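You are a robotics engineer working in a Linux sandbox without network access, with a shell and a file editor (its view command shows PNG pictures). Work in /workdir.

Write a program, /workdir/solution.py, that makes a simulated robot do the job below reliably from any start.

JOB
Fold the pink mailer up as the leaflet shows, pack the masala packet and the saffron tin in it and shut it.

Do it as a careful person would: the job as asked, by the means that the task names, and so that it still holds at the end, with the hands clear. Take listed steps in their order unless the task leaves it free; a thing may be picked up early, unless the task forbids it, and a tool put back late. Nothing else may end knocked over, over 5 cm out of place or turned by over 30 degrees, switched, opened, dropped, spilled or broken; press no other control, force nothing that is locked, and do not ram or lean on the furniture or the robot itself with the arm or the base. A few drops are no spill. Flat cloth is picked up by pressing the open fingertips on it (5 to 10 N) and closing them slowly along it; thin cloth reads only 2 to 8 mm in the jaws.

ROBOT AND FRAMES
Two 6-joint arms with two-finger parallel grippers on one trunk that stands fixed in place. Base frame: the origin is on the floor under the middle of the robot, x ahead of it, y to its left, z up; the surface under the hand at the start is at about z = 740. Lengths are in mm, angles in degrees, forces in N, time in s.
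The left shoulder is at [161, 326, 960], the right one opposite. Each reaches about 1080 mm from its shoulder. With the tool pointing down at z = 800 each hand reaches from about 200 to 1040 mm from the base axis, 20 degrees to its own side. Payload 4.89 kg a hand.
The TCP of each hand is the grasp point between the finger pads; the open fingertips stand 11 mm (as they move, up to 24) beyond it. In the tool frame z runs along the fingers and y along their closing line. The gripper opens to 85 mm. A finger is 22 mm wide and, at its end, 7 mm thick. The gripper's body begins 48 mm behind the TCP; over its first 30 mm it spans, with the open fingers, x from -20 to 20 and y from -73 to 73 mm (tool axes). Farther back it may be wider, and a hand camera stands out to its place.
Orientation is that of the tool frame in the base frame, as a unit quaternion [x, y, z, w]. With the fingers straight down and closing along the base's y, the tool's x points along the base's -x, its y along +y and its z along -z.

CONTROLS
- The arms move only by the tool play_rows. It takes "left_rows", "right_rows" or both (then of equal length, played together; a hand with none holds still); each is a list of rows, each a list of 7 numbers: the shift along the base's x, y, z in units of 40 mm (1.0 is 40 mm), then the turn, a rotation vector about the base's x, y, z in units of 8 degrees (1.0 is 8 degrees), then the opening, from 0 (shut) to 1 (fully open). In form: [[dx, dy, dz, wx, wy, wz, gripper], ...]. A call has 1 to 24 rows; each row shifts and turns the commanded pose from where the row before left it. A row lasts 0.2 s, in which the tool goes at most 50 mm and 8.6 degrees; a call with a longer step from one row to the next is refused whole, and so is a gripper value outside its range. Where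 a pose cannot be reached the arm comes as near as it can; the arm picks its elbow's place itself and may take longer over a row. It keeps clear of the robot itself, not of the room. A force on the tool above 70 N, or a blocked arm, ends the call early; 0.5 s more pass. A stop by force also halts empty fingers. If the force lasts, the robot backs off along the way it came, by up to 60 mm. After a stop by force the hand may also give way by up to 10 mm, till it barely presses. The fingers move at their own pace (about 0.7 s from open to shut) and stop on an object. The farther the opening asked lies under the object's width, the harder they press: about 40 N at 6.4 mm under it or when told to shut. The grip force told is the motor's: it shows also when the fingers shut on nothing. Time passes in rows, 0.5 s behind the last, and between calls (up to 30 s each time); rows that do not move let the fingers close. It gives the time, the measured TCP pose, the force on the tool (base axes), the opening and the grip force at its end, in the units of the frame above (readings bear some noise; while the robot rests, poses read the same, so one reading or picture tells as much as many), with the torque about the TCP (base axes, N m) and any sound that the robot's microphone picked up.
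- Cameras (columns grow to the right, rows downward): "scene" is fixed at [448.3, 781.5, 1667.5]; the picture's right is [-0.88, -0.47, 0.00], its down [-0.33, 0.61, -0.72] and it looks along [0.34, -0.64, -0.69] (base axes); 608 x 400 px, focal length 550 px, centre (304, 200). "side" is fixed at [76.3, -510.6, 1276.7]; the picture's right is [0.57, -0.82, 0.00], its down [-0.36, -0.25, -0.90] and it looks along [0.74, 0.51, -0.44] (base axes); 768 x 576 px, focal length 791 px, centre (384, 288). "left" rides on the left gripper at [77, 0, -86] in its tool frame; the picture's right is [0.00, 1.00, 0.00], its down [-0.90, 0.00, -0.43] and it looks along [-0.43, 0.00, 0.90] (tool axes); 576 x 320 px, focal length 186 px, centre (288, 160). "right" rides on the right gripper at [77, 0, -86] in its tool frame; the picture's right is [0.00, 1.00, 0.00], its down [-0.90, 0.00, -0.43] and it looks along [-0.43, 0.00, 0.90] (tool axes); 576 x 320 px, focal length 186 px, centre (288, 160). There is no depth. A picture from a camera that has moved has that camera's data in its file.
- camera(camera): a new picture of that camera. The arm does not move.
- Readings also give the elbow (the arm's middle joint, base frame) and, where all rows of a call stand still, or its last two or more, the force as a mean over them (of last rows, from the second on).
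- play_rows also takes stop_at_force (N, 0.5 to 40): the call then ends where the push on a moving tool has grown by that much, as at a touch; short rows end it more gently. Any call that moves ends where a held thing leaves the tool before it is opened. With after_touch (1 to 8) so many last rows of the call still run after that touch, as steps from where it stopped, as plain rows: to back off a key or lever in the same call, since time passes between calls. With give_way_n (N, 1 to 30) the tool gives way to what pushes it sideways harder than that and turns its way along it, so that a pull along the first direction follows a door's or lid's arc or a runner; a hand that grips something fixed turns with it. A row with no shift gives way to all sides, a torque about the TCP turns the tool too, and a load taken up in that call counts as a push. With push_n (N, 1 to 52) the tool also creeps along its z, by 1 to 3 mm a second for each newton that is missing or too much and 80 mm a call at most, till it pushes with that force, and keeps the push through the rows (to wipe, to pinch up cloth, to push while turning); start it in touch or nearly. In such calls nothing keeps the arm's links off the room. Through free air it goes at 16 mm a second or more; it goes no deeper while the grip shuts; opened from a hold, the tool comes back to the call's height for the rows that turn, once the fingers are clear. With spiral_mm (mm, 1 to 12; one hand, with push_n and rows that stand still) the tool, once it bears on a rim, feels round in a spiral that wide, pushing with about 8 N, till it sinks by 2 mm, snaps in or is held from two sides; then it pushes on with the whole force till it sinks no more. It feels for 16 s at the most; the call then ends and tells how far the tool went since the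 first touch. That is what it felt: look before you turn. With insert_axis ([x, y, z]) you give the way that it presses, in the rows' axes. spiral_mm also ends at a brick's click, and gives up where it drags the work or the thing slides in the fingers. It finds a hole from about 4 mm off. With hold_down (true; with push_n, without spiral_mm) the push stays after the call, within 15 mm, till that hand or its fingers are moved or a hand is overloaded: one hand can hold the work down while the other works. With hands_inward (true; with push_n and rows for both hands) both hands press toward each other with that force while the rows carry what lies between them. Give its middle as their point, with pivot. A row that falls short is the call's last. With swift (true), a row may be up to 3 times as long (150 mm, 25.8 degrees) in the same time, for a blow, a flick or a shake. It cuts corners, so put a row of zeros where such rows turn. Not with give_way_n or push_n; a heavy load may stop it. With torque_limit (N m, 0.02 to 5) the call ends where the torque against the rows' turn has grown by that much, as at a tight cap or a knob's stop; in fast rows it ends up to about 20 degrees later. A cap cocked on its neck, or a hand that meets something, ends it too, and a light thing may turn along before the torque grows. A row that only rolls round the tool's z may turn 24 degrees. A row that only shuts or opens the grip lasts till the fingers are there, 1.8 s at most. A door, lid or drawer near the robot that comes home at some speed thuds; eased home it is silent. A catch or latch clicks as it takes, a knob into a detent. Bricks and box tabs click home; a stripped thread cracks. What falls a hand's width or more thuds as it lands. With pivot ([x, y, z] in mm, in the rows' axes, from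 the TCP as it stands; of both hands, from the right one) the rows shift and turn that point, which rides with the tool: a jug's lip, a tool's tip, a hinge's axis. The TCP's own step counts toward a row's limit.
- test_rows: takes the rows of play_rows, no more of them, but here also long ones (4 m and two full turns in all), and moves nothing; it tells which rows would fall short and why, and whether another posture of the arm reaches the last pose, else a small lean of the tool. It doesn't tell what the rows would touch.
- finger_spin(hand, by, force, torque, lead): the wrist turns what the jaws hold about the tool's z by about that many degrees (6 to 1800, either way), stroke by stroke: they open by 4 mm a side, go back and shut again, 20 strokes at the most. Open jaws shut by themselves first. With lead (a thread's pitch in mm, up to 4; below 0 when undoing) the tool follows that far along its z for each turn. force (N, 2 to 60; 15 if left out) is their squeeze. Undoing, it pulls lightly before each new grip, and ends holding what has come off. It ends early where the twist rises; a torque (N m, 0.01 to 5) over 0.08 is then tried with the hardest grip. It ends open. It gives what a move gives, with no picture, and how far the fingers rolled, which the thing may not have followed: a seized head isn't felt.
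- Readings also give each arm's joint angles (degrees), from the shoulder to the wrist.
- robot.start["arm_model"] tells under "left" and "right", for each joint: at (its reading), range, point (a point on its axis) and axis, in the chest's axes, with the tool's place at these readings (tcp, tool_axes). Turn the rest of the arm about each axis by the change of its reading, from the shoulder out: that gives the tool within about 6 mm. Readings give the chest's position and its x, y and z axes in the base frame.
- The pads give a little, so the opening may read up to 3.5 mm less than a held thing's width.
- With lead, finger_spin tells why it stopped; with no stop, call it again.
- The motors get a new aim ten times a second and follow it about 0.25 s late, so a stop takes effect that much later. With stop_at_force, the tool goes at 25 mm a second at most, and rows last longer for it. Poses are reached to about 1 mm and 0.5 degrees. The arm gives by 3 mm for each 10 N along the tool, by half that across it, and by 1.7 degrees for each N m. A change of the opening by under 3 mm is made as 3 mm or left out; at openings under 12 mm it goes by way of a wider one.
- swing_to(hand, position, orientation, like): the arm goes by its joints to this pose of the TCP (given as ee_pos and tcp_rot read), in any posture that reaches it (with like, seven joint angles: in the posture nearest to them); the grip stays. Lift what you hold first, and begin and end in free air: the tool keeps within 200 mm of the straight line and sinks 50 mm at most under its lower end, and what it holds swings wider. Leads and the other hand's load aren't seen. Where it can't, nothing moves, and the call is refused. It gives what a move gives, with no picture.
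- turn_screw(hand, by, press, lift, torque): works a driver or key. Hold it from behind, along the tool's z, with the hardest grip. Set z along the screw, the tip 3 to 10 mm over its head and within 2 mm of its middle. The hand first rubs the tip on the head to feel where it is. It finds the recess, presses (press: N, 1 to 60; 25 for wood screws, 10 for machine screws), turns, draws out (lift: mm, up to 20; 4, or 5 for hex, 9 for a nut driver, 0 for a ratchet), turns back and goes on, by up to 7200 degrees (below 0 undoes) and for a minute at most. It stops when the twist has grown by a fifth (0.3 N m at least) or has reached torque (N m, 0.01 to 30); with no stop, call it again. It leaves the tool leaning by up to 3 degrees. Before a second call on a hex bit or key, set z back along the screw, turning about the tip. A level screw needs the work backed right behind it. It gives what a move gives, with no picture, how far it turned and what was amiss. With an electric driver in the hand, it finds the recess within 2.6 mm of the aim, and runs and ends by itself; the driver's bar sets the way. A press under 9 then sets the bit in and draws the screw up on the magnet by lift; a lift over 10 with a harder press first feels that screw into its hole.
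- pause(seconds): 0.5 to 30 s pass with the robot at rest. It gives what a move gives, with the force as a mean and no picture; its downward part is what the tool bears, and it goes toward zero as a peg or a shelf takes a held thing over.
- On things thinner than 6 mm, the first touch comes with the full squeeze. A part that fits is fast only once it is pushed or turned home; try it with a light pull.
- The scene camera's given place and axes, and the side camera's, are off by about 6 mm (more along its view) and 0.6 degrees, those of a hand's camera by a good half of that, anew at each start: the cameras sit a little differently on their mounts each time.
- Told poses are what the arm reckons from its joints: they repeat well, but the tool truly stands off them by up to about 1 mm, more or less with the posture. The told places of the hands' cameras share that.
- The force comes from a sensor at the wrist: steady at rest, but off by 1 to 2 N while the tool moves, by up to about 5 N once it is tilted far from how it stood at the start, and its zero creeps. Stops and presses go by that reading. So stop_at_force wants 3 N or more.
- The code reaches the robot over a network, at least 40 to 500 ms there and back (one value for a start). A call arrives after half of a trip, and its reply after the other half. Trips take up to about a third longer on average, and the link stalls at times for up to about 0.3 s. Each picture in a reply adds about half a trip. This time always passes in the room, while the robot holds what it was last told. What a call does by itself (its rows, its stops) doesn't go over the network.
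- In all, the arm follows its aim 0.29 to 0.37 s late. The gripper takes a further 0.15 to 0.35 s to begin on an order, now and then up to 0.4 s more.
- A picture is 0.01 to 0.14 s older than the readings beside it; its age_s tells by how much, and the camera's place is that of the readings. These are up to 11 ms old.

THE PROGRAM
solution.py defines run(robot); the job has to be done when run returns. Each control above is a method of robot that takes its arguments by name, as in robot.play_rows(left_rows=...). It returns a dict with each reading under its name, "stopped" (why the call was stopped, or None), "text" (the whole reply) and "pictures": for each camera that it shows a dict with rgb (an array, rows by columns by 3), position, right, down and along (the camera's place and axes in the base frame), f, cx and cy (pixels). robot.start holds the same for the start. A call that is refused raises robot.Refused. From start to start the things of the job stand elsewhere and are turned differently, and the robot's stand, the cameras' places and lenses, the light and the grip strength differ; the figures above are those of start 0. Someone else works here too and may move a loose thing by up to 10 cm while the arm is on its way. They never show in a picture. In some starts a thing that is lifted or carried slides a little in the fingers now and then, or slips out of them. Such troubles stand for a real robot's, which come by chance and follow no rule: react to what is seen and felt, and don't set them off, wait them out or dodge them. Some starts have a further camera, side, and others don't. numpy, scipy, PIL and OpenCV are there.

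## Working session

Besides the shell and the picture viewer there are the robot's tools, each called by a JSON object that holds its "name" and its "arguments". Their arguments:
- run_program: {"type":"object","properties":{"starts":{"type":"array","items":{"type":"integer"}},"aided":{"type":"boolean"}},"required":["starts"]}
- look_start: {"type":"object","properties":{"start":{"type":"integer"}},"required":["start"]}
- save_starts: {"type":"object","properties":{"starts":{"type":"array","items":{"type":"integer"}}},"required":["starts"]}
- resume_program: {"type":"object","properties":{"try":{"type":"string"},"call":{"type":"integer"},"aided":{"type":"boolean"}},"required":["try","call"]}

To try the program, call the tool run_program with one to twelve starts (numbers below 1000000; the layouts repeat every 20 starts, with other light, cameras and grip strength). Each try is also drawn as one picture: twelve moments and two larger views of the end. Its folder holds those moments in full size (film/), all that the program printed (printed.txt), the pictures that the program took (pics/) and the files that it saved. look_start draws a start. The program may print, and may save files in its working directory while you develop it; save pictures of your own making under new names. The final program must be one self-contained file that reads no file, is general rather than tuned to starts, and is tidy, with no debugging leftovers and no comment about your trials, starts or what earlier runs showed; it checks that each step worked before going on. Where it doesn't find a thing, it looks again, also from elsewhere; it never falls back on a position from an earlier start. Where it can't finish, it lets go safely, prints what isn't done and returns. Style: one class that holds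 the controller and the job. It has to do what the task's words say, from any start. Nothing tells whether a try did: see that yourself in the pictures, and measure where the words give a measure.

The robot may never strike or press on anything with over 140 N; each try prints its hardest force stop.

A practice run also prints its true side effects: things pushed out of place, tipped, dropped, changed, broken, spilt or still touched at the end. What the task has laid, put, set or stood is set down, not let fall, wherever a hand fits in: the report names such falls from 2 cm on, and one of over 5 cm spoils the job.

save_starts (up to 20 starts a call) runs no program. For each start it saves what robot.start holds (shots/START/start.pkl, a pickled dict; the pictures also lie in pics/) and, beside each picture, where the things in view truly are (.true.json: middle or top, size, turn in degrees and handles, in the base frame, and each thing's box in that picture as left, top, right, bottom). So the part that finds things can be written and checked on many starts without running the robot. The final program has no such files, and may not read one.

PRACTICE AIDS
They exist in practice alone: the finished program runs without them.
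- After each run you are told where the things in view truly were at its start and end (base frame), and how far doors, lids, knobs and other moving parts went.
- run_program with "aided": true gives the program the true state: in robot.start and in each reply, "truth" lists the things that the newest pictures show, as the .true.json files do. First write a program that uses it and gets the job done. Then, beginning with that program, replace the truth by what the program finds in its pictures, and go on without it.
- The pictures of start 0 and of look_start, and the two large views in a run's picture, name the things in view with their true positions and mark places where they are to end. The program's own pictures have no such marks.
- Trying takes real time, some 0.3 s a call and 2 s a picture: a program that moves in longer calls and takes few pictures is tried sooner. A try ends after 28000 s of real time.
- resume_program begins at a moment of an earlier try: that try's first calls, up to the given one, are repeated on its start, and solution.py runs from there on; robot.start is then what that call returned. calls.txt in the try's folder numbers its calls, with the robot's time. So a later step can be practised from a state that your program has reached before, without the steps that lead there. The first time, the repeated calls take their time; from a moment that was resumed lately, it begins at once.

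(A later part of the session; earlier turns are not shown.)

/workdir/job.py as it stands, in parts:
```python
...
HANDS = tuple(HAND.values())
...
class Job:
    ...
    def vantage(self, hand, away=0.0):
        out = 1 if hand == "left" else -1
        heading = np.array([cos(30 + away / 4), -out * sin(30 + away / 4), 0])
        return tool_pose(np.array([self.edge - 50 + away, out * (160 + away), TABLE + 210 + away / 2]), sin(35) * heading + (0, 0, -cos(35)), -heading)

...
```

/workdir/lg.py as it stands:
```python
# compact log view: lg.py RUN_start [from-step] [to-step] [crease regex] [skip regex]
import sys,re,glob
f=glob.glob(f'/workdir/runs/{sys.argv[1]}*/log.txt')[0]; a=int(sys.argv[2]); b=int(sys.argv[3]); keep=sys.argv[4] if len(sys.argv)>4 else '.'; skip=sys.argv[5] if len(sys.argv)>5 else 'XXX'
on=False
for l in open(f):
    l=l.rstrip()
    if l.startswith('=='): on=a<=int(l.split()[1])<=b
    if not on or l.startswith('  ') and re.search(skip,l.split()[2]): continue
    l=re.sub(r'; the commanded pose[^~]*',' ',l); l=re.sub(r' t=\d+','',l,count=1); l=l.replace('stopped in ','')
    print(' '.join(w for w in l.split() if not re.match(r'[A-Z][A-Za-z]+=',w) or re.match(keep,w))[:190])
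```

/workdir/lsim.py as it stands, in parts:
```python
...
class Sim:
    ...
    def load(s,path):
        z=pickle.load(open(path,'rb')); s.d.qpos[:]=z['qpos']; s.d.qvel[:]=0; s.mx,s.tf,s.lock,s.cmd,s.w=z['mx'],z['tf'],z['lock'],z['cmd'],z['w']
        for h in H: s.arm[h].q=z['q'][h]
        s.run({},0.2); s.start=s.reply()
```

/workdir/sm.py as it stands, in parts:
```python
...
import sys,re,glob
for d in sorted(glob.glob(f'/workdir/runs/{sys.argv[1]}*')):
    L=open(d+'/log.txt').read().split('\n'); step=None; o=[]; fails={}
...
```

{"name": "run_program", "arguments": {"starts": [52,58,59,60,61,62], "aided": true}}

```text
start 52: the program ran to its end; ended at 738 s after 652 calls; force stops 0; side effects: none; picture: runs/044_start52/film.png
truly, at the start (base frame, mm): pink mailer middle [743.0, 6.0, 741.0], turned -120.0 degrees; masala packet middle [795.0, 307.0, 749.0], turned 122.0 degrees; pink mailer inside top [746.0, 4.0, 743.0], turned -120.0 degrees; saffron tin middle [808.0, -295.0, 749.0], turned -176.0 degrees; pink mailer left front ear middle [724.0, 143.0, 741.0], turned to -0.0 degrees (shut 90.0, open 0.0); pink mailer left inner wall middle [839.0, 173.0, 741.0], turned to 0.0 degrees (shut 90.0, open 0.0); pink mailer left wall top middle [821.0, 142.0, 741.0], turned to 0.0 degrees (shut 90.0, open 0.0); pink mailer left outer wall middle [803.0, 111.0, 741.0], turned to -0.0 degrees (shut 90.0, open 0.0); pink mailer front wall middle [668.0, 49.0, 741.0], turned to 0.0 degrees (shut 90.0, open 0.0); pink mailer left back ear middle [871.0, 58.0, 741.0], turned to 0.0 degrees (shut 90.0, open 0.0); pink mailer back wall middle [818.0, -37.0, 741.0], turned to -0.0 degrees (shut 90.0, open 0.0); pink mailer right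 front ear middle [615.0, -45.0, 741.0], turned to -0.0 degrees (shut 90.0, open 0.0); pink mailer left lid wing middle [942.0, 8.0, 741.0], turned to 0.0 degrees (shut 90.0, open 0.0); pink mailer right outer wall middle [683.0, -98.0, 741.0], turned to -0.0 degrees (shut 90.0, open 0.0)
truly, at the end (base frame, mm): pink mailer middle [596.0, 2.0, 742.0], turned -94.0 degrees; masala packet middle [795.0, 307.0, 749.0], turned 122.0 degrees; pink mailer inside top [600.0, 2.0, 743.0], turned -94.0 degrees; saffron tin middle [806.0, -353.0, 749.0], turned -176.0 degrees; pink mailer left inner wall middle [607.0, 171.0, 807.0], turned to 0.9 degrees (shut 90.0, open 0.0); pink mailer right front ear middle [540.0, -84.0, 780.0], turned to 79.4 degrees (shut 90.0, open 0.0); pink mailer left front ear middle [552.0, 95.0, 780.0], turned to 77.8 degrees (shut 90.0, open 0.0); pink mailer left wall top middle [605.0, 144.0, 784.0], turned to 0.8 degrees (shut 90.0, open 0.0); pink mailer left outer wall middle [604.0, 116.0, 762.0], turned to 38.4 degrees (shut 90.0, open 0.0); pink mailer right wall top middle [586.0, -154.0, 742.0], turned to -0.1 degrees (shut 90.0, open 0.0); pink mailer right inner wall middle [584.0, -189.0, 742.0], turned to 0.1 degrees (shut 90.0, open 0.0); pink mailer right back ear middle [642.0, -90.0, 780.0], turned to 80.3 degrees (shut 90.0, open 0.0); pink mailer right lid wing middle [708.0, -106.0, 840.0], turned to 0.0 degrees (shut 90.0, open 0.0); pink mailer right outer wall middle [588.0, -118.0, 742.0], turned to -0.0 degrees (shut 90.0, open 0.0); pink mailer left back ear middle [655.0, 92.0, 780.0], turned to 68.3 degrees (shut 90.0, open 0.0); pink mailer front wall middle [526.0, 7.0, 769.0], turned to 58.6 degrees (shut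 90.0, open 0.0)
truly, parts that move: pink mailer left front ear turns from 90 (shut) to 0 (open) degrees: -0 at the start, -0.1 to 153.4 on the way, 77.8 at the end; pink mailer left inner wall turns from 90 (shut) to 0 (open) degrees: 0 at the start, 0 to 6.7 on the way, 0.9 at the end; pink mailer left wall top turns from 90 (shut) to 0 (open) degrees: 0 at the start, -0.2 to 7.8 on the way, 0.8 at the end; pink mailer left outer wall turns from 90 (shut) to 0 (open) degrees: -0 at the start, -0.1 to 94.9 on the way, 38.4 at the end; pink mailer front wall turns from 90 (shut) to 0 (open) degrees: 0 at the start, 0 to 134.1 on the way, 58.6 at the end; pink mailer left back ear turns from 90 (shut) to 0 (open) degrees: 0 at the start, -0.7 to 153.3 on the way, 68.3 at the end; pink mailer back wall turns from 90 (shut) to 0 (open) degrees: -0 at the start, -0 to 134.6 on the way, 56.9 at the end; pink mailer right front ear turns from 90 (shut) to 0 (open) degrees: -0 at the start, -0 to 156.6 on the way, 79.4 at the end
fold the back wall: the mailer has been moved
raise the right wall: the mailer has been moved
raise the right wall: the blank does not come to the table's edge
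raise the right wall: the blank does not come to the table's edge
Stopped at 'raise the right wall': it did not work. Not done: raise the right wall, roll the side walls in, pack the tin, pack the packet, fold the tuck, tuck the lid in, press the lid shut.

start 58: the program ran to its end; ended at 501 s after 389 calls; force stops 0; side effects: none; picture: runs/044_start58/film.png
truly, at the start (base frame, mm): pink mailer middle [805.0, 92.0, 741.0], turned 151.0 degrees; masala packet middle [837.0, 305.0, 749.0], turned -86.0 degrees; pink mailer inside top [803.0, 89.0, 743.0], turned 151.0 degrees; saffron tin middle [829.0, -378.0, 749.0], turned -178.0 degrees; pink mailer right front ear middle [751.0, 219.0, 741.0], turned to -0.0 degrees (shut 90.0, open 0.0); pink mailer right inner wall middle [637.0, 185.0, 741.0], turned to 0.0 degrees (shut 90.0, open 0.0); pink mailer right wall top middle [668.0, 168.0, 741.0], turned to 0.0 degrees (shut 90.0, open 0.0); pink mailer tuck flap middle [683.0, -129.0, 741.0], turned to -0.0 degrees (shut 90.0, open 0.0); pink mailer right outer wall middle [700.0, 151.0, 741.0], turned to -0.0 degrees (shut 90.0, open 0.0); pink mailer front wall middle [847.0, 168.0, 741.0], turned to 0.0 degrees (shut 90.0, open 0.0); pink mailer lid middle [722.0, -58.0, 741.0], turned to -0.0 degrees (shut 90.0, open 0.0); pink mailer right lid wing middle [634.0, -9.0, 741.0], turned to 0.0 degrees (shut 90.0, open 0.0); pink mailer right back ear middle [669.0, 70.0, 741.0], turned to 0.0 degrees (shut 90.0, open 0.0); pink mailer left lid wing middle [811.0, -107.0, 741.0], turned to 0.0 degrees (shut 90.0, open 0.0); pink mailer back wall middle [763.0, 16.0, 741.0], turned to -0.0 degrees (shut 90.0, open 0.0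); pink mailer left front ear middle [942.0, 114.0, 741.0], turned to -0.0 degrees (shut 90.0, open 0.0)
truly, at the end (base frame, mm): pink mailer middle [638.0, -5.0, 741.0], turned -89.0 degrees; masala packet middle [836.0, 356.0, 749.0], turned -30.0 degrees; pink mailer inside top [642.0, -5.0, 743.0], turned -89.0 degrees; saffron tin middle [829.0, -378.0, 749.0], turned -178.0 degrees; pink mailer right inner wall middle [640.0, -180.0, 799.0], turned to 0.8 degrees (shut 90.0, open 0.0); pink mailer right front ear middle [595.0, -95.0, 779.0], turned to 79.8 degrees (shut 90.0, open 0.0); pink mailer left front ear middle [593.0, 84.0, 779.0], turned to 78.6 degrees (shut 90.0, open 0.0); pink mailer right wall top middle [639.0, -151.0, 779.0], turned to 0.7 degrees (shut 90.0, open 0.0); pink mailer left inner wall middle [636.0, 182.0, 773.0], turned to 0.8 degrees (shut 90.0, open 0.0); pink mailer left wall top middle [636.0, 149.0, 762.0], turned to 0.7 degrees (shut 90.0, open 0.0); pink mailer right outer wall middle [639.0, -121.0, 759.0], turned to 33.0 degrees (shut 90.0, open 0.0); pink mailer left outer wall middle [637.0, 114.0, 751.0], turned to 17.2 degrees (shut 90.0, open 0.0); pink mailer front wall middle [572.0, -6.0, 771.0], turned to 68.4 degrees (shut 90.0, open 0.0); pink mailer right back ear middle [684.0, -93.0, 780.0], turned to 81.1 degrees (shut 90.0, open 0.0); pink mailer right lid wing middle [741.0, -105.0, 849.0], turned to 0.1 degrees (shut 90.0, open 0.0); pink mailer left back ear middle [683.0, 89.0, 779.0], turned to 68.7 degrees (shut 90.0, open 0.0)
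truly, parts that move: pink mailer right front ear turns from 90 (shut) to 0 (open) degrees: -0 at the start, -1.1 to 156.2 on the way, 79.8 at the end; pink mailer right inner wall turns from 90 (shut) to 0 (open) degrees: 0 at the start, 0 to 6.9 on the way, 0.8 at the end; pink mailer right wall top turns from 90 (shut) to 0 (open) degrees: 0 at the start, -0.4 to 8 on the way, 0.7 at the end; pink mailer tuck flap turns from 90 (shut) to 0 (open) degrees: -0 at the start, -0 to 2.6 on the way, 1.1 at the end; pink mailer right outer wall turns from 90 (shut) to 0 (open) degrees: -0 at the start, -0.1 to 96.6 on the way, 33 at the end; pink mailer front wall turns from 90 (shut) to 0 (open) degrees: 0 at the start, 0 to 135 on the way, 68.4 at the end; pink mailer lid turns from 90 (shut) to 0 (open) degrees: -0 at the start, -2.2 to 7.7 on the way, -0.6 at the end; pink mailer right lid wing turns from 90 (shut) to 0 (open) degrees: 0 at the start, 0 to 0.5 on the way, 0.1 at the end
crease the back wall: the mailer has been moved
fold the right ears: the mailer has been moved
roll the side walls in: the mailer has been moved
roll the side walls in: the long walls do not stand upright
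roll the side walls in: the long walls do not stand upright
Stopped at 'roll the side walls in': it did not work. Not done: roll the side walls in, pack the tin, pack the packet, fold the tuck, tuck the lid in, press the lid shut.

start 59: the program ran to its end; ended at 752 s after 661 calls; force stops 1, the hardest at 70 N; side effects: none; picture: runs/044_start59/film.png
truly, at the start (base frame, mm): pink mailer middle [738.0, 51.0, 741.0], turned -103.0 degrees; masala packet middle [955.0, 361.0, 749.0], turned -166.0 degrees; pink mailer inside top [741.0, 51.0, 743.0], turned -103.0 degrees; saffron tin middle [786.0, -242.0, 749.0], turned 154.0 degrees; pink mailer right inner wall middle [694.0, -136.0, 741.0], turned to 0.0 degrees (shut 90.0, open 0.0); pink mailer right wall top middle [702.0, -101.0, 741.0], turned to 0.0 degrees (shut 90.0, open 0.0); pink mailer right outer wall middle [710.0, -66.0, 741.0], turned to -0.0 degrees (shut 90.0, open 0.0); pink mailer right front ear middle [630.0, -35.0, 741.0], turned to -0.0 degrees (shut 90.0, open 0.0); pink mailer right back ear middle [796.0, -74.0, 741.0], turned to 0.0 degrees (shut 90.0, open 0.0); pink mailer left inner wall middle [781.0, 239.0, 741.0], turned to 0.0 degrees (shut 90.0, open 0.0); pink mailer left front ear middle [679.0, 177.0, 741.0], turned to -0.0 degrees (shut 90.0, open 0.0); pink mailer left wall top middle [773.0, 204.0, 741.0], turned to 0.0 degrees (shut 90.0, open 0.0); pink mailer right lid wing middle [882.0, -86.0, 741.0], turned to 0.0 degrees (shut 90.0, open 0.0); pink mailer front wall middle [654.0, 71.0, 741.0], turned to 0.0 degrees (shut 90.0, open 0.0); pink mailer left outer wall middle [765.0, 169.0, 741.0], turned to -0.0 degrees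 (shut 90.0, open 0.0); pink mailer back wall middle [822.0, 32.0, 741.0], turned to -0.0 degrees (shut 90.0, open 0.0)
truly, at the end (base frame, mm): pink mailer left wall top middle [695.0, 85.0, 806.0], turned to 91.1 degrees (shut 90.0, open 0.0); pink mailer right wall top middle [697.0, -86.0, 807.0], turned to 88.4 degrees (shut 90.0, open 0.0); pink mailer left lid wing middle [697.0, 77.0, 780.0], turned to 89.1 degrees (shut 90.0, open 0.0); pink mailer left outer wall middle [695.0, 88.0, 774.0], turned to 89.6 degrees (shut 90.0, open 0.0); pink mailer right lid wing middle [698.0, -78.0, 780.0], turned to 89.1 degrees (shut 90.0, open 0.0); pink mailer left inner wall middle [696.0, 81.0, 774.0], turned to 88.3 degrees (shut 90.0, open 0.0); pink mailer right outer wall middle [697.0, -89.0, 774.0], turned to 89.6 degrees (shut 90.0, open 0.0); pink mailer right inner wall middle [697.0, -82.0, 775.0], turned to 91.0 degrees (shut 90.0, open 0.0); pink mailer front wall middle [642.0, -1.0, 774.0], turned to 89.3 degrees (shut 90.0, open 0.0); pink mailer lid middle [696.0, -1.0, 804.0], turned to 91.5 degrees (shut 90.0, open 0.0); pink mailer back wall middle [749.0, 0.0, 774.0], turned to 91.0 degrees (shut 90.0, open 0.0)
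truly, parts that move: pink mailer right inner wall turns from 90 (shut) to 0 (open) degrees: 0 at the start, 0 to 108.8 on the way, 91 at the end; pink mailer right wall top turns from 90 (shut) to 0 (open) degrees: 0 at the start, -0.3 to 99.4 on the way, 88.4 at the end; pink mailer right outer wall turns from 90 (shut) to 0 (open) degrees: -0 at the start, -0.1 to 95.3 on the way, 89.6 at the end; pink mailer right front ear turns from 90 (shut) to 0 (open) degrees: -0 at the start, -1.1 to 154.6 on the way, 89.5 at the end; pink mailer right back ear turns from 90 (shut) to 0 (open) degrees: 0 at the start, -0.5 to 156.8 on the way, 89.5 at the end; pink mailer left inner wall turns from 90 (shut) to 0 (open) degrees: 0 at the start, 0 to 108.4 on the way, 88.3 at the end; pink mailer left front ear turns from 90 (shut) to 0 (open) degrees: -0 at the start, -1.1 to 152.4 on the way, 89.5 at the end; pink mailer left wall top turns from 90 (shut) to 0 (open) degrees: 0 at the start, -0.2 to 99.2 on the way, 91.1 at the end
fold the front wall: the mailer has been moved
raise the left wall: the mailer has been moved
pack the tin: the mailer has been moved
pack the packet: stopped in row 7 (left hand): the force on the tool passed its limit at 70 N (the readings are from after the stop); the commanded pose is now the measured one
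tuck the lid in: the mailer has been moved
The mailer is folded, packed and shut.

start 60: the program ran to its end; ended at 823 s after 576 calls; force stops 0; side effects: gift saffron was dropped, not set down; saffron tin was let fall 9 cm into its place; picture: runs/044_start60/film.png
truly, at the start (base frame, mm): pink mailer middle [784.0, -75.0, 741.0], turned 28.0 degrees; masala packet middle [1009.0, 354.0, 749.0], turned 14.0 degrees; pink mailer inside top [782.0, -71.0, 743.0], turned 28.0 degrees; saffron tin middle [863.0, -256.0, 749.0], turned -104.0 degrees; pink mailer left inner wall middle [615.0, -166.0, 741.0], turned to -0.0 degrees (shut 90.0, open 0.0); pink mailer left wall top middle [646.0, -150.0, 741.0], turned to -0.0 degrees (shut 90.0, open 0.0); pink mailer left outer wall middle [678.0, -132.0, 741.0], turned to -0.0 degrees (shut 90.0, open 0.0); pink mailer left front ear middle [729.0, -202.0, 741.0], turned to -0.0 degrees (shut 90.0, open 0.0); pink mailer left back ear middle [648.0, -52.0, 741.0], turned to 0.0 degrees (shut 90.0, open 0.0); pink mailer left lid wing middle [614.0, 28.0, 741.0], turned to 0.0 degrees (shut 90.0, open 0.0); pink mailer front wall middle [825.0, -151.0, 741.0], turned to 0.0 degrees (shut 90.0, open 0.0); pink mailer back wall middle [743.0, 1.0, 741.0], turned to -0.0 degrees (shut 90.0, open 0.0); pink mailer lid middle [702.0, 76.0, 741.0], turned to -0.0 degrees (shut 90.0, open 0.0)
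truly, at the end (base frame, mm): pink mailer left wall top middle [702.0, 80.0, 806.0], turned to 90.5 degrees (shut 90.0, open 0.0); pink mailer right wall top middle [707.0, -90.0, 807.0], turned to 89.2 degrees (shut 90.0, open 0.0); pink mailer right lid wing middle [709.0, -82.0, 780.0], turned to 89.1 degrees (shut 90.0, open 0.0); pink mailer left outer wall middle [701.0, 84.0, 774.0], turned to 89.6 degrees (shut 90.0, open 0.0); pink mailer left lid wing middle [703.0, 73.0, 780.0], turned to 89.1 degrees (shut 90.0, open 0.0); pink mailer right outer wall middle [707.0, -93.0, 774.0], turned to 89.6 degrees (shut 90.0, open 0.0); pink mailer right inner wall middle [707.0, -86.0, 775.0], turned to 90.1 degrees (shut 90.0, open 0.0); pink mailer left inner wall middle [702.0, 77.0, 774.0], turned to 88.8 degrees (shut 90.0, open 0.0); pink mailer front wall middle [650.0, -7.0, 774.0], turned to 89.3 degrees (shut 90.0, open 0.0); pink mailer lid middle [705.0, -5.0, 804.0], turned to 91.5 degrees (shut 90.0, open 0.0)
truly, parts that move: pink mailer left inner wall turns from 90 (shut) to 0 (open) degrees: -0 at the start, -0 to 103.9 on the way, 88.8 at the end; pink mailer left wall top turns from 90 (shut) to 0 (open) degrees: -0 at the start, -0.3 to 99.2 on the way, 90.5 at the end; pink mailer left outer wall turns from 90 (shut) to 0 (open) degrees: -0 at the start, -0.2 to 95.5 on the way, 89.6 at the end; pink mailer left front ear turns from 90 (shut) to 0 (open) degrees: -0 at the start, -1.5 to 157.5 on the way, 89.5 at the end; pink mailer left back ear turns from 90 (shut) to 0 (open) degrees: 0 at the start, -0.4 to 152.6 on the way, 89.5 at the end; pink mailer left lid wing turns from 90 (shut) to 0 (open) degrees: 0 at the start, -0.1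 to 96.9 on the way, 89.1 at the end; pink mailer front wall turns from 90 (shut) to 0 (open) degrees: 0 at the start, 0 to 135.4 on the way, 89.3 at the end; pink mailer back wall turns from 90 (shut) to 0 (open) degrees: -0 at the start, -0.1 to 134.5 on the way, 91 at the end
fold the left ears: the mailer has been moved
pack the packet: the mailer has been moved
tuck the lid in: INJECTED tuck_in
The mailer is folded, packed and shut.

start 61: the program ran to its end; ended at 503 s after 375 calls; force stops 0; side effects: none; picture: runs/044_start61/film.png
truly, at the start (base frame, mm): pink mailer middle [719.0, 15.0, 741.0], turned -112.0 degrees; masala packet middle [824.0, 294.0, 749.0], turned 30.0 degrees; pink mailer inside top [723.0, 13.0, 743.0], turned -112.0 degrees; saffron tin middle [733.0, -262.0, 749.0], turned -19.0 degrees; pink mailer left inner wall middle [793.0, 192.0, 741.0], turned to 0.0 degrees (shut 90.0, open 0.0); pink mailer left front ear middle [682.0, 148.0, 741.0], turned to -0.0 degrees (shut 90.0, open 0.0); pink mailer left wall top middle [779.0, 160.0, 741.0], turned to 0.0 degrees (shut 90.0, open 0.0); pink mailer left outer wall middle [766.0, 127.0, 741.0], turned to -0.0 degrees (shut 90.0, open 0.0); pink mailer right inner wall middle [646.0, -163.0, 741.0], turned to 0.0 degrees (shut 90.0, open 0.0); pink mailer right wall top middle [660.0, -130.0, 741.0], turned to 0.0 degrees (shut 90.0, open 0.0); pink mailer right front ear middle [599.0, -54.0, 741.0], turned to -0.0 degrees (shut 90.0, open 0.0); pink mailer right outer wall middle [673.0, -97.0, 741.0], turned to -0.0 degrees (shut 90.0, open 0.0); pink mailer left back ear middle [840.0, 83.0, 741.0], turned to 0.0 degrees (shut 90.0, open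 0.0); pink mailer front wall middle [640.0, 47.0, 741.0], turned to 0.0 degrees (shut 90.0, open 0.0); pink mailer right back ear middle [757.0, -118.0, 741.0], turned to 0.0 degrees (shut 90.0, open 0.0); pink mailer left lid wing middle [916.0, 43.0, 741.0], turned to 0.0 degrees (shut 90.0, open 0.0)
truly, at the end (base frame, mm): pink mailer middle [638.0, -5.0, 741.0], turned -90.0 degrees; masala packet middle [823.0, 325.0, 749.0], turned 29.0 degrees; pink mailer inside top [642.0, -5.0, 743.0], turned -90.0 degrees; saffron tin middle [734.0, -338.0, 749.0], turned -19.0 degrees; pink mailer left inner wall middle [638.0, 166.0, 805.0], turned to 0.9 degrees (shut 90.0, open 0.0); pink mailer right inner wall middle [638.0, -181.0, 797.0], turned to 1.1 degrees (shut 90.0, open 0.0); pink mailer right front ear middle [593.0, -95.0, 779.0], turned to 78.3 degrees (shut 90.0, open 0.0); pink mailer left front ear middle [593.0, 87.0, 779.0], turned to 72.0 degrees (shut 90.0, open 0.0); pink mailer left wall top middle [638.0, 138.0, 783.0], turned to 0.8 degrees (shut 90.0, open 0.0); pink mailer right wall top middle [638.0, -151.0, 778.0], turned to 1.0 degrees (shut 90.0, open 0.0); pink mailer left outer wall middle [638.0, 109.0, 761.0], turned to 36.9 degrees (shut 90.0, open 0.0); pink mailer right outer wall middle [638.0, -121.0, 759.0], turned to 31.9 degrees (shut 90.0, open 0.0); pink mailer front wall middle [571.0, -5.0, 771.0], turned to 66.6 degrees (shut 90.0, open 0.0); pink mailer right back ear middle [685.0, -94.0, 780.0], turned to 81.0 degrees (shut 90.0, open 0.0); pink mailer left back ear middle [685.0, 86.0, 780.0], turned to 74.9 degrees (shut 90.0, open 0.0); pink mailer right lid wing middle [745.0, -106.0, 846.0], turned to 0.0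 degrees (shut 90.0, open 0.0)
truly, parts that move: pink mailer left inner wall turns from 90 (shut) to 0 (open) degrees: 0 at the start, 0 to 7 on the way, 0.9 at the end; pink mailer left front ear turns from 90 (shut) to 0 (open) degrees: -0 at the start, -0.1 to 154.9 on the way, 72 at the end; pink mailer left wall top turns from 90 (shut) to 0 (open) degrees: 0 at the start, -0.5 to 8.1 on the way, 0.8 at the end; pink mailer left outer wall turns from 90 (shut) to 0 (open) degrees: -0 at the start, -0 to 95.9 on the way, 36.9 at the end; pink mailer right inner wall turns from 90 (shut) to 0 (open) degrees: 0 at the start, 0 to 6.1 on the way, 1.1 at the end; pink mailer right wall top turns from 90 (shut) to 0 (open) degrees: 0 at the start, -0.3 to 7.2 on the way, 1 at the end; pink mailer right front ear turns from 90 (shut) to 0 (open) degrees: -0 at the start, -0.1 to 153.3 on the way, 78.3 at the end; pink mailer right outer wall turns from 90 (shut) to 0 (open) degrees: -0 at the start, -0 to 93.6 on the way, 31.9 at the end
fold the back wall: INJECTED fold_back
fold the right ears: INJECTED fold_ears
roll the side walls in: INJECTED square_walls
roll the side walls in: the long walls do not stand upright
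roll the side walls in: the long walls do not stand upright
Stopped at 'roll the side walls in': it did not work. Not done: roll the side walls in, pack the tin, pack the packet, fold the tuck, tuck the lid in, press the lid shut.

start 62: the program ran to its end; ended at 921 s after 547 calls; force stops 0; side effects: gift saffron was dropped, not set down; saffron tin was let fall 9 cm into its place; picture: runs/044_start62/film.png
truly, at the start (base frame, mm): pink mailer middle [786.0, -184.0, 741.0], turned -12.0 degrees; masala packet middle [796.0, 249.0, 749.0], turned 111.0 degrees; pink mailer inside top [787.0, -180.0, 743.0], turned -12.0 degrees; saffron tin middle [814.0, -430.0, 749.0], turned -132.0 degrees; pink mailer front wall middle [768.0, -268.0, 741.0], turned to 0.0 degrees (shut 90.0, open 0.0); pink mailer left front ear middle [662.0, -245.0, 741.0], turned to -0.0 degrees (shut 90.0, open 0.0); pink mailer left lid wing middle [723.0, 5.0, 741.0], turned to 0.0 degrees (shut 90.0, open 0.0); pink mailer left back ear middle [697.0, -78.0, 741.0], turned to 0.0 degrees (shut 90.0, open 0.0); pink mailer left inner wall middle [598.0, -144.0, 741.0], turned to 0.0 degrees (shut 90.0, open 0.0); pink mailer right front ear middle [875.0, -290.0, 741.0], turned to -0.0 degrees (shut 90.0, open 0.0); pink mailer left wall top middle [633.0, -151.0, 741.0], turned to -0.0 degrees (shut 90.0, open 0.0); pink mailer left outer wall middle [668.0, -159.0, 741.0], turned to -0.0 degrees (shut 90.0, open 0.0); pink mailer lid middle [822.0, -16.0, 741.0], turned to -0.0 degrees (shut 90.0, open 0.0); pink mailer tuck flap middle [838.0, 63.0, 741.0], turned to -0.0 degrees (shut 90.0, open 0.0); pink mailer right outer wall middle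 [905.0, -209.0, 741.0], turned to -0.0 degrees (shut 90.0, open 0.0); pink mailer back wall middle [804.0, -99.0, 741.0], turned to -0.0 degrees (shut 90.0, open 0.0)
truly, at the end (base frame, mm): pink mailer right wall top middle [647.0, -92.0, 806.0], turned to 91.3 degrees (shut 90.0, open 0.0); pink mailer left wall top middle [644.0, 78.0, 807.0], turned to 88.2 degrees (shut 90.0, open 0.0); pink mailer right lid wing middle [648.0, -84.0, 780.0], turned to 89.1 degrees (shut 90.0, open 0.0); pink mailer right outer wall middle [647.0, -96.0, 774.0], turned to 89.6 degrees (shut 90.0, open 0.0); pink mailer right inner wall middle [647.0, -88.0, 774.0], turned to 88.0 degrees (shut 90.0, open 0.0); pink mailer left outer wall middle [644.0, 81.0, 774.0], turned to 89.6 degrees (shut 90.0, open 0.0); pink mailer left lid wing middle [646.0, 70.0, 780.0], turned to 89.1 degrees (shut 90.0, open 0.0); pink mailer left inner wall middle [644.0, 74.0, 775.0], turned to 91.2 degrees (shut 90.0, open 0.0); pink mailer front wall middle [591.0, -8.0, 774.0], turned to 89.3 degrees (shut 90.0, open 0.0); pink mailer lid middle [646.0, -7.0, 804.0], turned to 91.5 degrees (shut 90.0, open 0.0)
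truly, parts that move: pink mailer front wall turns from 90 (shut) to 0 (open) degrees: 0 at the start, 0 to 135.8 on the way, 89.3 at the end; pink mailer left front ear turns from 90 (shut) to 0 (open) degrees: -0 at the start, -1.9 to 151.2 on the way, 89.5 at the end; pink mailer left lid wing turns from 90 (shut) to 0 (open) degrees: 0 at the start, -0.6 to 98.6 on the way, 89.1 at the end; pink mailer left back ear turns from 90 (shut) to 0 (open) degrees: 0 at the start, -0.2 to 151.7 on the way, 89.5 at the end; pink mailer left inner wall turns from 90 (shut) to 0 (open) degrees: 0 at the start, 0 to 107.2 on the way, 91.2 at the end; pink mailer right front ear turns from 90 (shut) to 0 (open) degrees: -0 at the start, -1.9 to 153.5 on the way, 89.5 at the end; pink mailer left wall top turns from 90 (shut) to 0 (open) degrees: -0 at the start, -0.2 to 98.6 on the way, 88.2 at the end; pink mailer left outer wall turns from 90 (shut) to 0 (open) degrees: -0 at the start, -0 to 93.9 on the way, 89.6 at the end
fold the front wall: INJECTED fold_front
raise the left wall: INJECTED raise_flap
fold the tuck: INJECTED crease_tuck
tuck the lid in: INJECTED tuck_in
The mailer is folded, packed and shut.
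```

```bash
cd /workdir
echo 52; python lg.py 044_start52 10 10 XX '.' | grep -E '^#[0-9]' | cut -c1-60 | head -14 | awk '{print $5,$7,$9}' | tr '\n' ';'; echo; python lg.py 044_start52 10 10 XX | grep slide | sed -n '10,18p' | cut -c1-100; echo 58; python lg.py 044_start58 11 11 'FR|BA|Lwa|Lbaea|Lfrea' 'look|shove' | cut -c1-170 | head -42
```

```text
52
69.8 35.8 -94.8;49.3 18.9 -93.5;38.2 10.2 -92.7;30.9 6.0 -92.1;28.0 4.6 -91.8;26.5 3.7 -91.7;25.7 3.2 -91.6;25.4 2.7 -91.6;45.8 -0.2 -89.1;36.6 -0.1 -90.9;30.4 0.3 -91.4;28.0 0.5 -91.4;26.7 0.6 -91.5;25.5 0.6 -91.4;
299 slide L(-9,-22,137) F(-1,-0,-0) w0.0 R(203,17,133) F(-1,-0,-0) w0.0 ~
305 slide L(-24,0,37) F(-1,0,0) w0.0 R(190,30,33) F(-1,-0,0) w0.0 ~
#c 309 slide42 False 0.96 true 1.3
310 slide L(-24,0,3) F(-1,-1,4) w0.0 R(190,30,3) F(1,-4,14) w0.0 ~
311 slide L(-16,-14,3) F(-2,2,5) w0.0 R(196,23,3) F(-4,4,13) w0.0 ~
312 slide L(-16,-15,137) F(-1,0,-0) w0.0 R(198,21,134) F(-1,-0,0) w0.0 ~
318 slide L(-24,-0,37) F(-1,0,0) w0.0 R(190,29,33) F(-1,-0,0) w0.0 ~
#c 322 slide44 False 0.96 true 0.5
323 slide L(-24,-0,3) F(-1,-0,4) w0.0 R(190,29,2) F(1,-3,14) w0.0 ~
58
== 11 roll the side walls in call 317 real 309
318 square_walls L(-91,-3,153) F(1,1,0) w85.3 R(82,8,132) F(1,-1,-2) w31.9 ~ FR=59 Lfrea=78 Lbaea=70 Lwa=39
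319 square_walls L(-91,-3,78) F(1,1,-1) w85.3 R(82,8,106) F(0,-0,-2) w31.9 ~ FR=59 BA=57 Lfrea=78 Lbaea=70 Lwa=39
#c 323 square_walls43 True 0.50 true 74.0
!! Stuck the mailer has been moved
324 back_off L(-91,-3,78) F(0,1,-1) w85.3 ~ FR=59 BA=57 Lfrea=78 Lbaea=70 Lwa=39
325 back_off R(82,6,109) F(0,-1,-2) w54.8 ~ FR=59 BA=57 Lfrea=78 Lbaea=70 Lwa=39
326 back_off L(-91,-3,147) F(1,1,0) w85.3 ~ FR=59 Lfrea=78 Lbaea=70 Lwa=39
327 back_off L(-91,-2,200) F(1,1,-1) w85.3 ~ FR=59 BA=57 Lfrea=78 Lbaea=70
328 back_off R(82,-27,170) F(-0,-1,-2) w54.8 ~ FR=59 Lfrea=78 Lbaea=70 Lwa=39
329 back_off R(82,-27,200) F(-0,-1,-2) w54.8 ~ FR=59 Lfrea=78 Lbaea=70 Lwa=39
#334 (1.4s) look44 in 78.0 y 44.5 yaw -94.2 err(1.5,0.5,-0.2) FR=61/59 BA=56 Lfrea=84/78 Lbaea=70/70 Lwa=38/39
335 square_walls L(-91,-2,152) F(1,0,-0) w85.3 R(81,8,131) F(-0,-1,-1) w31.9 ~ Lfrea=78 Lbaea=70 Lwa=39
336 square_walls L(-91,-3,77) F(1,1,-0) w85.3 R(81,8,106) F(-0,-1,-2) w31.9 ~ Lfrea=78 Lbaea=70 Lwa=39
#c 340 square_walls45 False 0.97 true 2.0
341 square_walls L(-91,-2,63) F(-0,1,8) w87.6 ~ Lfrea=78 Lbaea=70 Lwa=39
342 square_walls L(-90,-2,56) F(0,0,6) w64.4 ~ Lfrea=78 Lbaea=70 Lwa=37
343 square_walls L(-91,-2,52) F(1,0,7) w46.1 ~ Lfrea=78 Lbaea=70 Lwa=22
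344 square_walls L(-90,-2,46) F(0,2,5) w25.2 ~ Lfrea=78 Lbaea=69 Lwa=18
345 square_walls L(-90,-2,46) F(0,2,6) w25.2 R(82,8,24) F(-0,-1,-2) w31.9 ~ FR=89 BA=67 Lfrea=78 Lbaea=69 Lwa=18
346 square_walls L(-90,-2,46) F(-0,2,5) w25.2 R(82,8,23) F(3,-1,-1) w3.2 ~ FR=89 BA=67 Lfrea=78 Lbaea=69 Lwa=18
347 square_walls L(-90,-3,154) F(0,1,0) w23.5 ~ FR=89 BA=66 Lfrea=79 Lbaea=69
348 tow R(81,8,23) F(-1,-1,-2) w2.9 ~ FR=89 BA=66 Lbaea=69
349 square_walls R(81,8,23) F(0,-3,8) w2.9 ~ FR=89 BA=67 Lbaea=69
#353 (2.0s) look46 in 70.4 y 3.9 yaw -90.0 err(0.9,0.9,-0.0) FR=90/89 BA=66/67 Lfrea=84/80 Lbaea=72/69 Lwa=21/22
!! Stuck the long walls do not stand upright
354 back_off R(85,5,26) F(-0,-1,-2) w55.7 ~ FR=68 BA=66 Lfrea=79 Lbaea=69 Lwa=30
355 back_off R(86,-26,83) F(-0,-1,-2) w55.7 ~ FR=68 BA=66 Lfrea=79 Lbaea=69
356 back_off R(86,-27,199) F(-0,-1,-2) w55.7 ~ FR=68 BA=66 Lfrea=79
#361 (1.7s) look47 in 70.2 y -0.8 yaw -89.9 err(1.7,0.2,0.1) FR=69/68 BA=65 Lfrea=83/79 Lbaea=70/69 Lwa=28/30
362 square_walls L(-91,-3,152) F(2,1,0) w85.3 R(82,9,131) F(0,-1,-1) w31.9 ~ Lfrea=79 Lbaea=69
363 square_walls L(-91,-3,77) F(1,1,-0) w85.3 R(82,8,106) F(-0,-1,-1) w31.9 ~ Lfrea=79 Lbaea=69 Lwa=30
#c 367 square_walls48 False 0.96 true 1.9
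368 square_walls L(-91,-2,63) F(-0,1,9) w87.6 ~ Lfrea=79 Lbaea=69 Lwa=30
369 square_walls L(-91,-2,58) F(0,1,9) w67.3 ~ Lfrea=79 Lbaea=69 Lwa=25
370 square_walls L(-91,-2,53) F(0,1,9) w47.3 ~ Lfrea=79 Lbaea=69 Lwa=19
371 square_walls L(-91,-1,48) F(2,3,4) w24.1 STOP row 3 (left hand): the held thing left the tool ~ Lfrea=78 Lbaea=69 Lwa=19
372 square_walls L(-90,0,45) F(1,1,9) w24.9 R(85,8,105) F(-1,-1,-1) w31.9 ~ FR=92 Lfrea=78 Lbaea=69 Lwa=6
373 square_walls L(-90,0,43) F(1,0,7) w24.9 R(85,8,22) F(-0,-1,-1) w31.9 ~ FR=92 BA=67 Lfrea=78 Lbaea=69 Lwa=5
374 square_walls L(-90,0,43) F(1,1,7) w24.9 R(85,8,21) F(-0,-1,-1) w3.2 ~ FR=92 BA=67 Lfrea=78 Lbaea=69 Lwa=5
375 square_walls L(-90,-0,150) F(1,1,1) w22.9 ~ FR=92 BA=67 Lfrea=78 Lbaea=69
376 tow R(85,9,21) F(-0,-1,-2) w2.9 ~ FR=92 BA=67 Lfrea=78 Lbaea=69
```

```bash
cd /workdir && echo 61; python lg.py 044_start61 11 11 'FR|BA' 'look' | cut -c1-150 | sed -n '10,34p'; echo 59; python lg.py 044_start59 13 13 XX 'look|withdraw' | grep -v '^#c' | cut -c1-130 | tail -n +14 | head -50
```

```text
61
308 square_walls L(-90,1,48) F(2,0,8) w24.8 R(86,7,21) F(-4,-1,0) w3.2 ~ FR=86
309 square_walls L(-91,-0,155) F(1,0,-0) w23.9 ~ FR=86 BA=84
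!! Stuck INJECTED square_walls
310 back_off L(-91,-0,159) F(1,0,-0) w55.2 ~ FR=86 BA=84
311 back_off R(88,5,25) F(-0,-0,-0) w55.6 ~ FR=68 BA=64
312 back_off L(-91,0,229) F(0,-0,-1) w55.2 ~ FR=68 BA=64
313 back_off L(-91,0,229) F(0,-0,-1) w55.2 ~ FR=68 BA=64
314 back_off R(87,-28,86) F(-0,-1,-0) w55.6 ~ FR=68 BA=64
315 back_off R(88,-28,200) F(-0,-1,-1) w55.6 ~ FR=68
#320 (1.9s) look42 in 28.9 y -6.4 yaw -88.4 err(0.4,-2.4,0.6) FR=68 BA=63
321 square_walls L(-90,-1,153) F(0,-0,-0) w85.3 R(87,7,130) F(0,-1,-0) w32.1 ~
322 square_walls L(-90,0,78) F(1,-1,0) w85.3 R(87,7,105) F(0,-1,0) w32.1 ~
#c 326 square_walls43 False 0.95 true 3.6
327 square_walls L(-90,0,64) F(-0,0,8) w87.2 ~
328 square_walls L(-90,1,59) F(-0,-0,4) w63.1 STOP row 3 (left hand): the held thing left the tool ~
329 square_walls L(-90,1,57) F(-0,-1,12) w67.2 R(85,8,105) F(-0,-1,-0) w32.1 ~ FR=86
330 square_walls L(-90,1,51) F(-0,0,13) w50.4 ~ FR=88 BA=87
331 square_walls L(-90,-1,40) F(0,0,0) w23.7 ~ FR=68
332 square_walls R(85,8,22) F(-1,-1,-0) w32.1 ~ FR=68 BA=64
333 square_walls R(85,9,22) F(-1,-1,0) w3.2 ~ FR=66 BA=63
334 square_walls L(-90,-1,150) F(0,-1,-0) w23.7 ~ FR=66 BA=63
335 tow R(85,8,21) F(0,-1,1) w3.2 ~ FR=66 BA=64
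336 square_walls R(85,8,19) F(0,-4,6) w3.2 ~ FR=64 BA=66
#340 (1.7s) look44 in 68.5 y -1.5 yaw -88.6 err(0.0,-1.5,0.4) FR=65/63 BA=69/68
!! Stuck the long walls do not stand upright
59
479 bring L(-87,-6,95) F(-1,0,0) w43.3 ~
#486 (1.3s) look62 in 71.8 y 1.2 yaw -89.4 err(1.3,0.2,0.6)
!! check failed
487 peek L(-2,28,200) F(-0,0,-0) w60.1 ~
#i peek mas None true [-111.9 -8. 25. ] -1 tilt 90
#496 (1.1s) look64 in 71.8 y 1.1 yaw -89.4 err(1.3,0.1,0.6)
497 drag L(-91,6,60) F(-1,-1,3) w10.1 STOP row 7 (left hand): the force on the tool passed its limit at 70 N (the readings are fro
!! Stuck row 7 (left hand): the force on the tool passed its limit at 70 N (the readings are from after the stop)
498 back_off L(-92,5,64) F(-1,0,-0) w55.8 ~
499 back_off L(-104,-14,131) F(-0,0,-1) w55.8 ~
500 back_off L(-104,-13,200) F(-1,0,-1) w55.8 ~
#505 (2.0s) look65 in 76.1 y -27.3 yaw -87.0 err(0.6,0.7,-0.0)
506 peek L(0,28,199) F(-1,1,0) w60.1 ~
#i peek mas None true [-140.8 -6.3 25. ] -3 tilt 90
#515 (1.1s) look67 in 76.0 y -27.3 yaw -87.0 err(0.5,0.7,-0.0)
516 drag L(-120,5,47) F(-1,-2,10) w0.0 ~
517 drag L(-119,6,47) F(0,-8,56) w0.0 ~
518 drag L(-244,5,19) F(-0,-0,-1) w0.0 ~
519 drag L(-244,4,154) F(-1,-0,-1) w0.0
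#524 (1.1s) look68 in 76.2 y -27.4 yaw -87.0 err(0.7,0.6,-0.0)
!! check failed
525 peek L(0,27,200) F(-0,0,0) w60.1
#i peek mas None
#534 (1.5s) look70 in 76.1 y -27.4 yaw -87.0 err(0.6,0.6,-0.0)
535 bring L(-274,-1,134) F(-0,0,0) w80.7
536 pick L(-274,-2,59) F(-1,1,0) w80.7
541 pick L(-275,-1,26) F(-1,0,0) w80.7
542 pick L(-275,-1,4) F(-0,1,0) w80.7
543 pick L(-275,1,2) F(-2,-3,15) w49.9 ~
544 bring L(-19,-5,96) F(-0,0,-0) w49.9 ~
#i held mas 0.6 tips [-18.7 -5.3 95.6] true [-18.8 -6.6 102. ] 0 tilt 177
549 bring L(-19,3,90) F(-0,1,-0) w49.9 ~
550 set_down L(-19,4,7) F(-1,1,0) w49.9 STOP row 9 (left hand): the force on the tool changed by as much as was asked ~
551 set_down L(-19,3,9) F(-0,1,0) w57.3 ~
552 set_down L(-19,3,38) F(-0,1,0) w57.3 ~
#558 (1.0s) look73 in 76.2 y -27.6 yaw -87.0 err(0.7,0.4,-0.0)
!! check failed
559 peek L(0,27,200) F(-0,1,0) w60.8 ~
#i peek mas [-19.1 2. -1.4] true [-18.5 2.3 12. ] 0 tilt 180
#568 (1.0s) look75 in 76.3 y -27.6 yaw -87.0 err(0.8,0.4,-0.0)
```

```bash
cd /workdir && cat > off.py <<'E'
# offset of the measured pose from the vantage at each look
import sys,glob,pickle,numpy as np
from job import *
for d in sorted(glob.glob(f'runs/{sys.argv[1]}*')):
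    o=[]; last=None; mx=0
    for f in sorted(glob.glob(d+'/d/*_look.pkl'),key=lambda f:int(f.split('/')[-1].split('_')[0])):
        c=pickle.load(open(f,'rb')); j=Job.__new__(Job); j.edge=c['edge']; r=c['shots'][-1][2]
        e=np.array([np.array(r[h+'_ee_pos'])-j.vantage(h)[0] for h in HANDS])
        if np.abs(e).max()>20: continue
        mx=max(mx,norm(e,axis=1).max())
        if last is None or np.abs(e-last).max()>1.3: o.append(f"{c['label'][:22]}:{e.round().astype(int).tolist()}".replace(', ',','))
        last=e
    print(d[5:],round(mx,1),' '.join(o) if len(sys.argv)>2 else '')
E
python off.py 044_start52 v; python off.py 041_start42 v;  python off.py 044_start58 v; python off.py 042 | tr '\n' ';'; grep -nE "STOP|\| " runs/044_start52/log.txt | cut -c1-200 | head
```

```text
044_start52 9.3 clear the tin out of t:[[0,0,1],[-1,0,0]] fold the back wall:[[1,0,3],[0,0,0]] fold the right ears:[[0,0,4],[-1,0,-1]]
041_start42 5.2 clear the packet out o:[[0,0,0],[0,0,0]] fold the back wall:[[-2,3,2],[1,1,0]] roll the side walls in:[[0,0,0],[0,0,0]] fold the tuck:[[-1,0,0],[-1,0,-1]] tuck the lid in:[[0,0,-1],[-1,0,0]]
044_start58 4.6 clear the packet out o:[[0,1,1],[0,0,0]] crease the back wall:[[-1,2,1],[-1,1,1]] fold the back wall:[[-1,1,2],[0,2,0]] fold the front wall:[[-2,1,3],[0,2,1]] roll the side walls in:[[0,0,-2],[0,0,0]]
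042_start46 2.6 ;042_start47 5.8 ;042_start48 3.5 ;042_start49 3.3 ;042_start50 2.7 ;042_start51 3.6 ;042_start52 1.0 ;042_start53 2.5 ;042_start54 3.1 ;042_start55 3.5 ;042_start56 3.1 ;042_start57 3.5 ;18:  29 t=34 set_down R(281,235,3) F(-1,-0,1) w50.0 STOP stopped in row 3 (right hand): the force on the tool changed by as much as was asked; the commanded pose now lies on the row's line, as far alo
```

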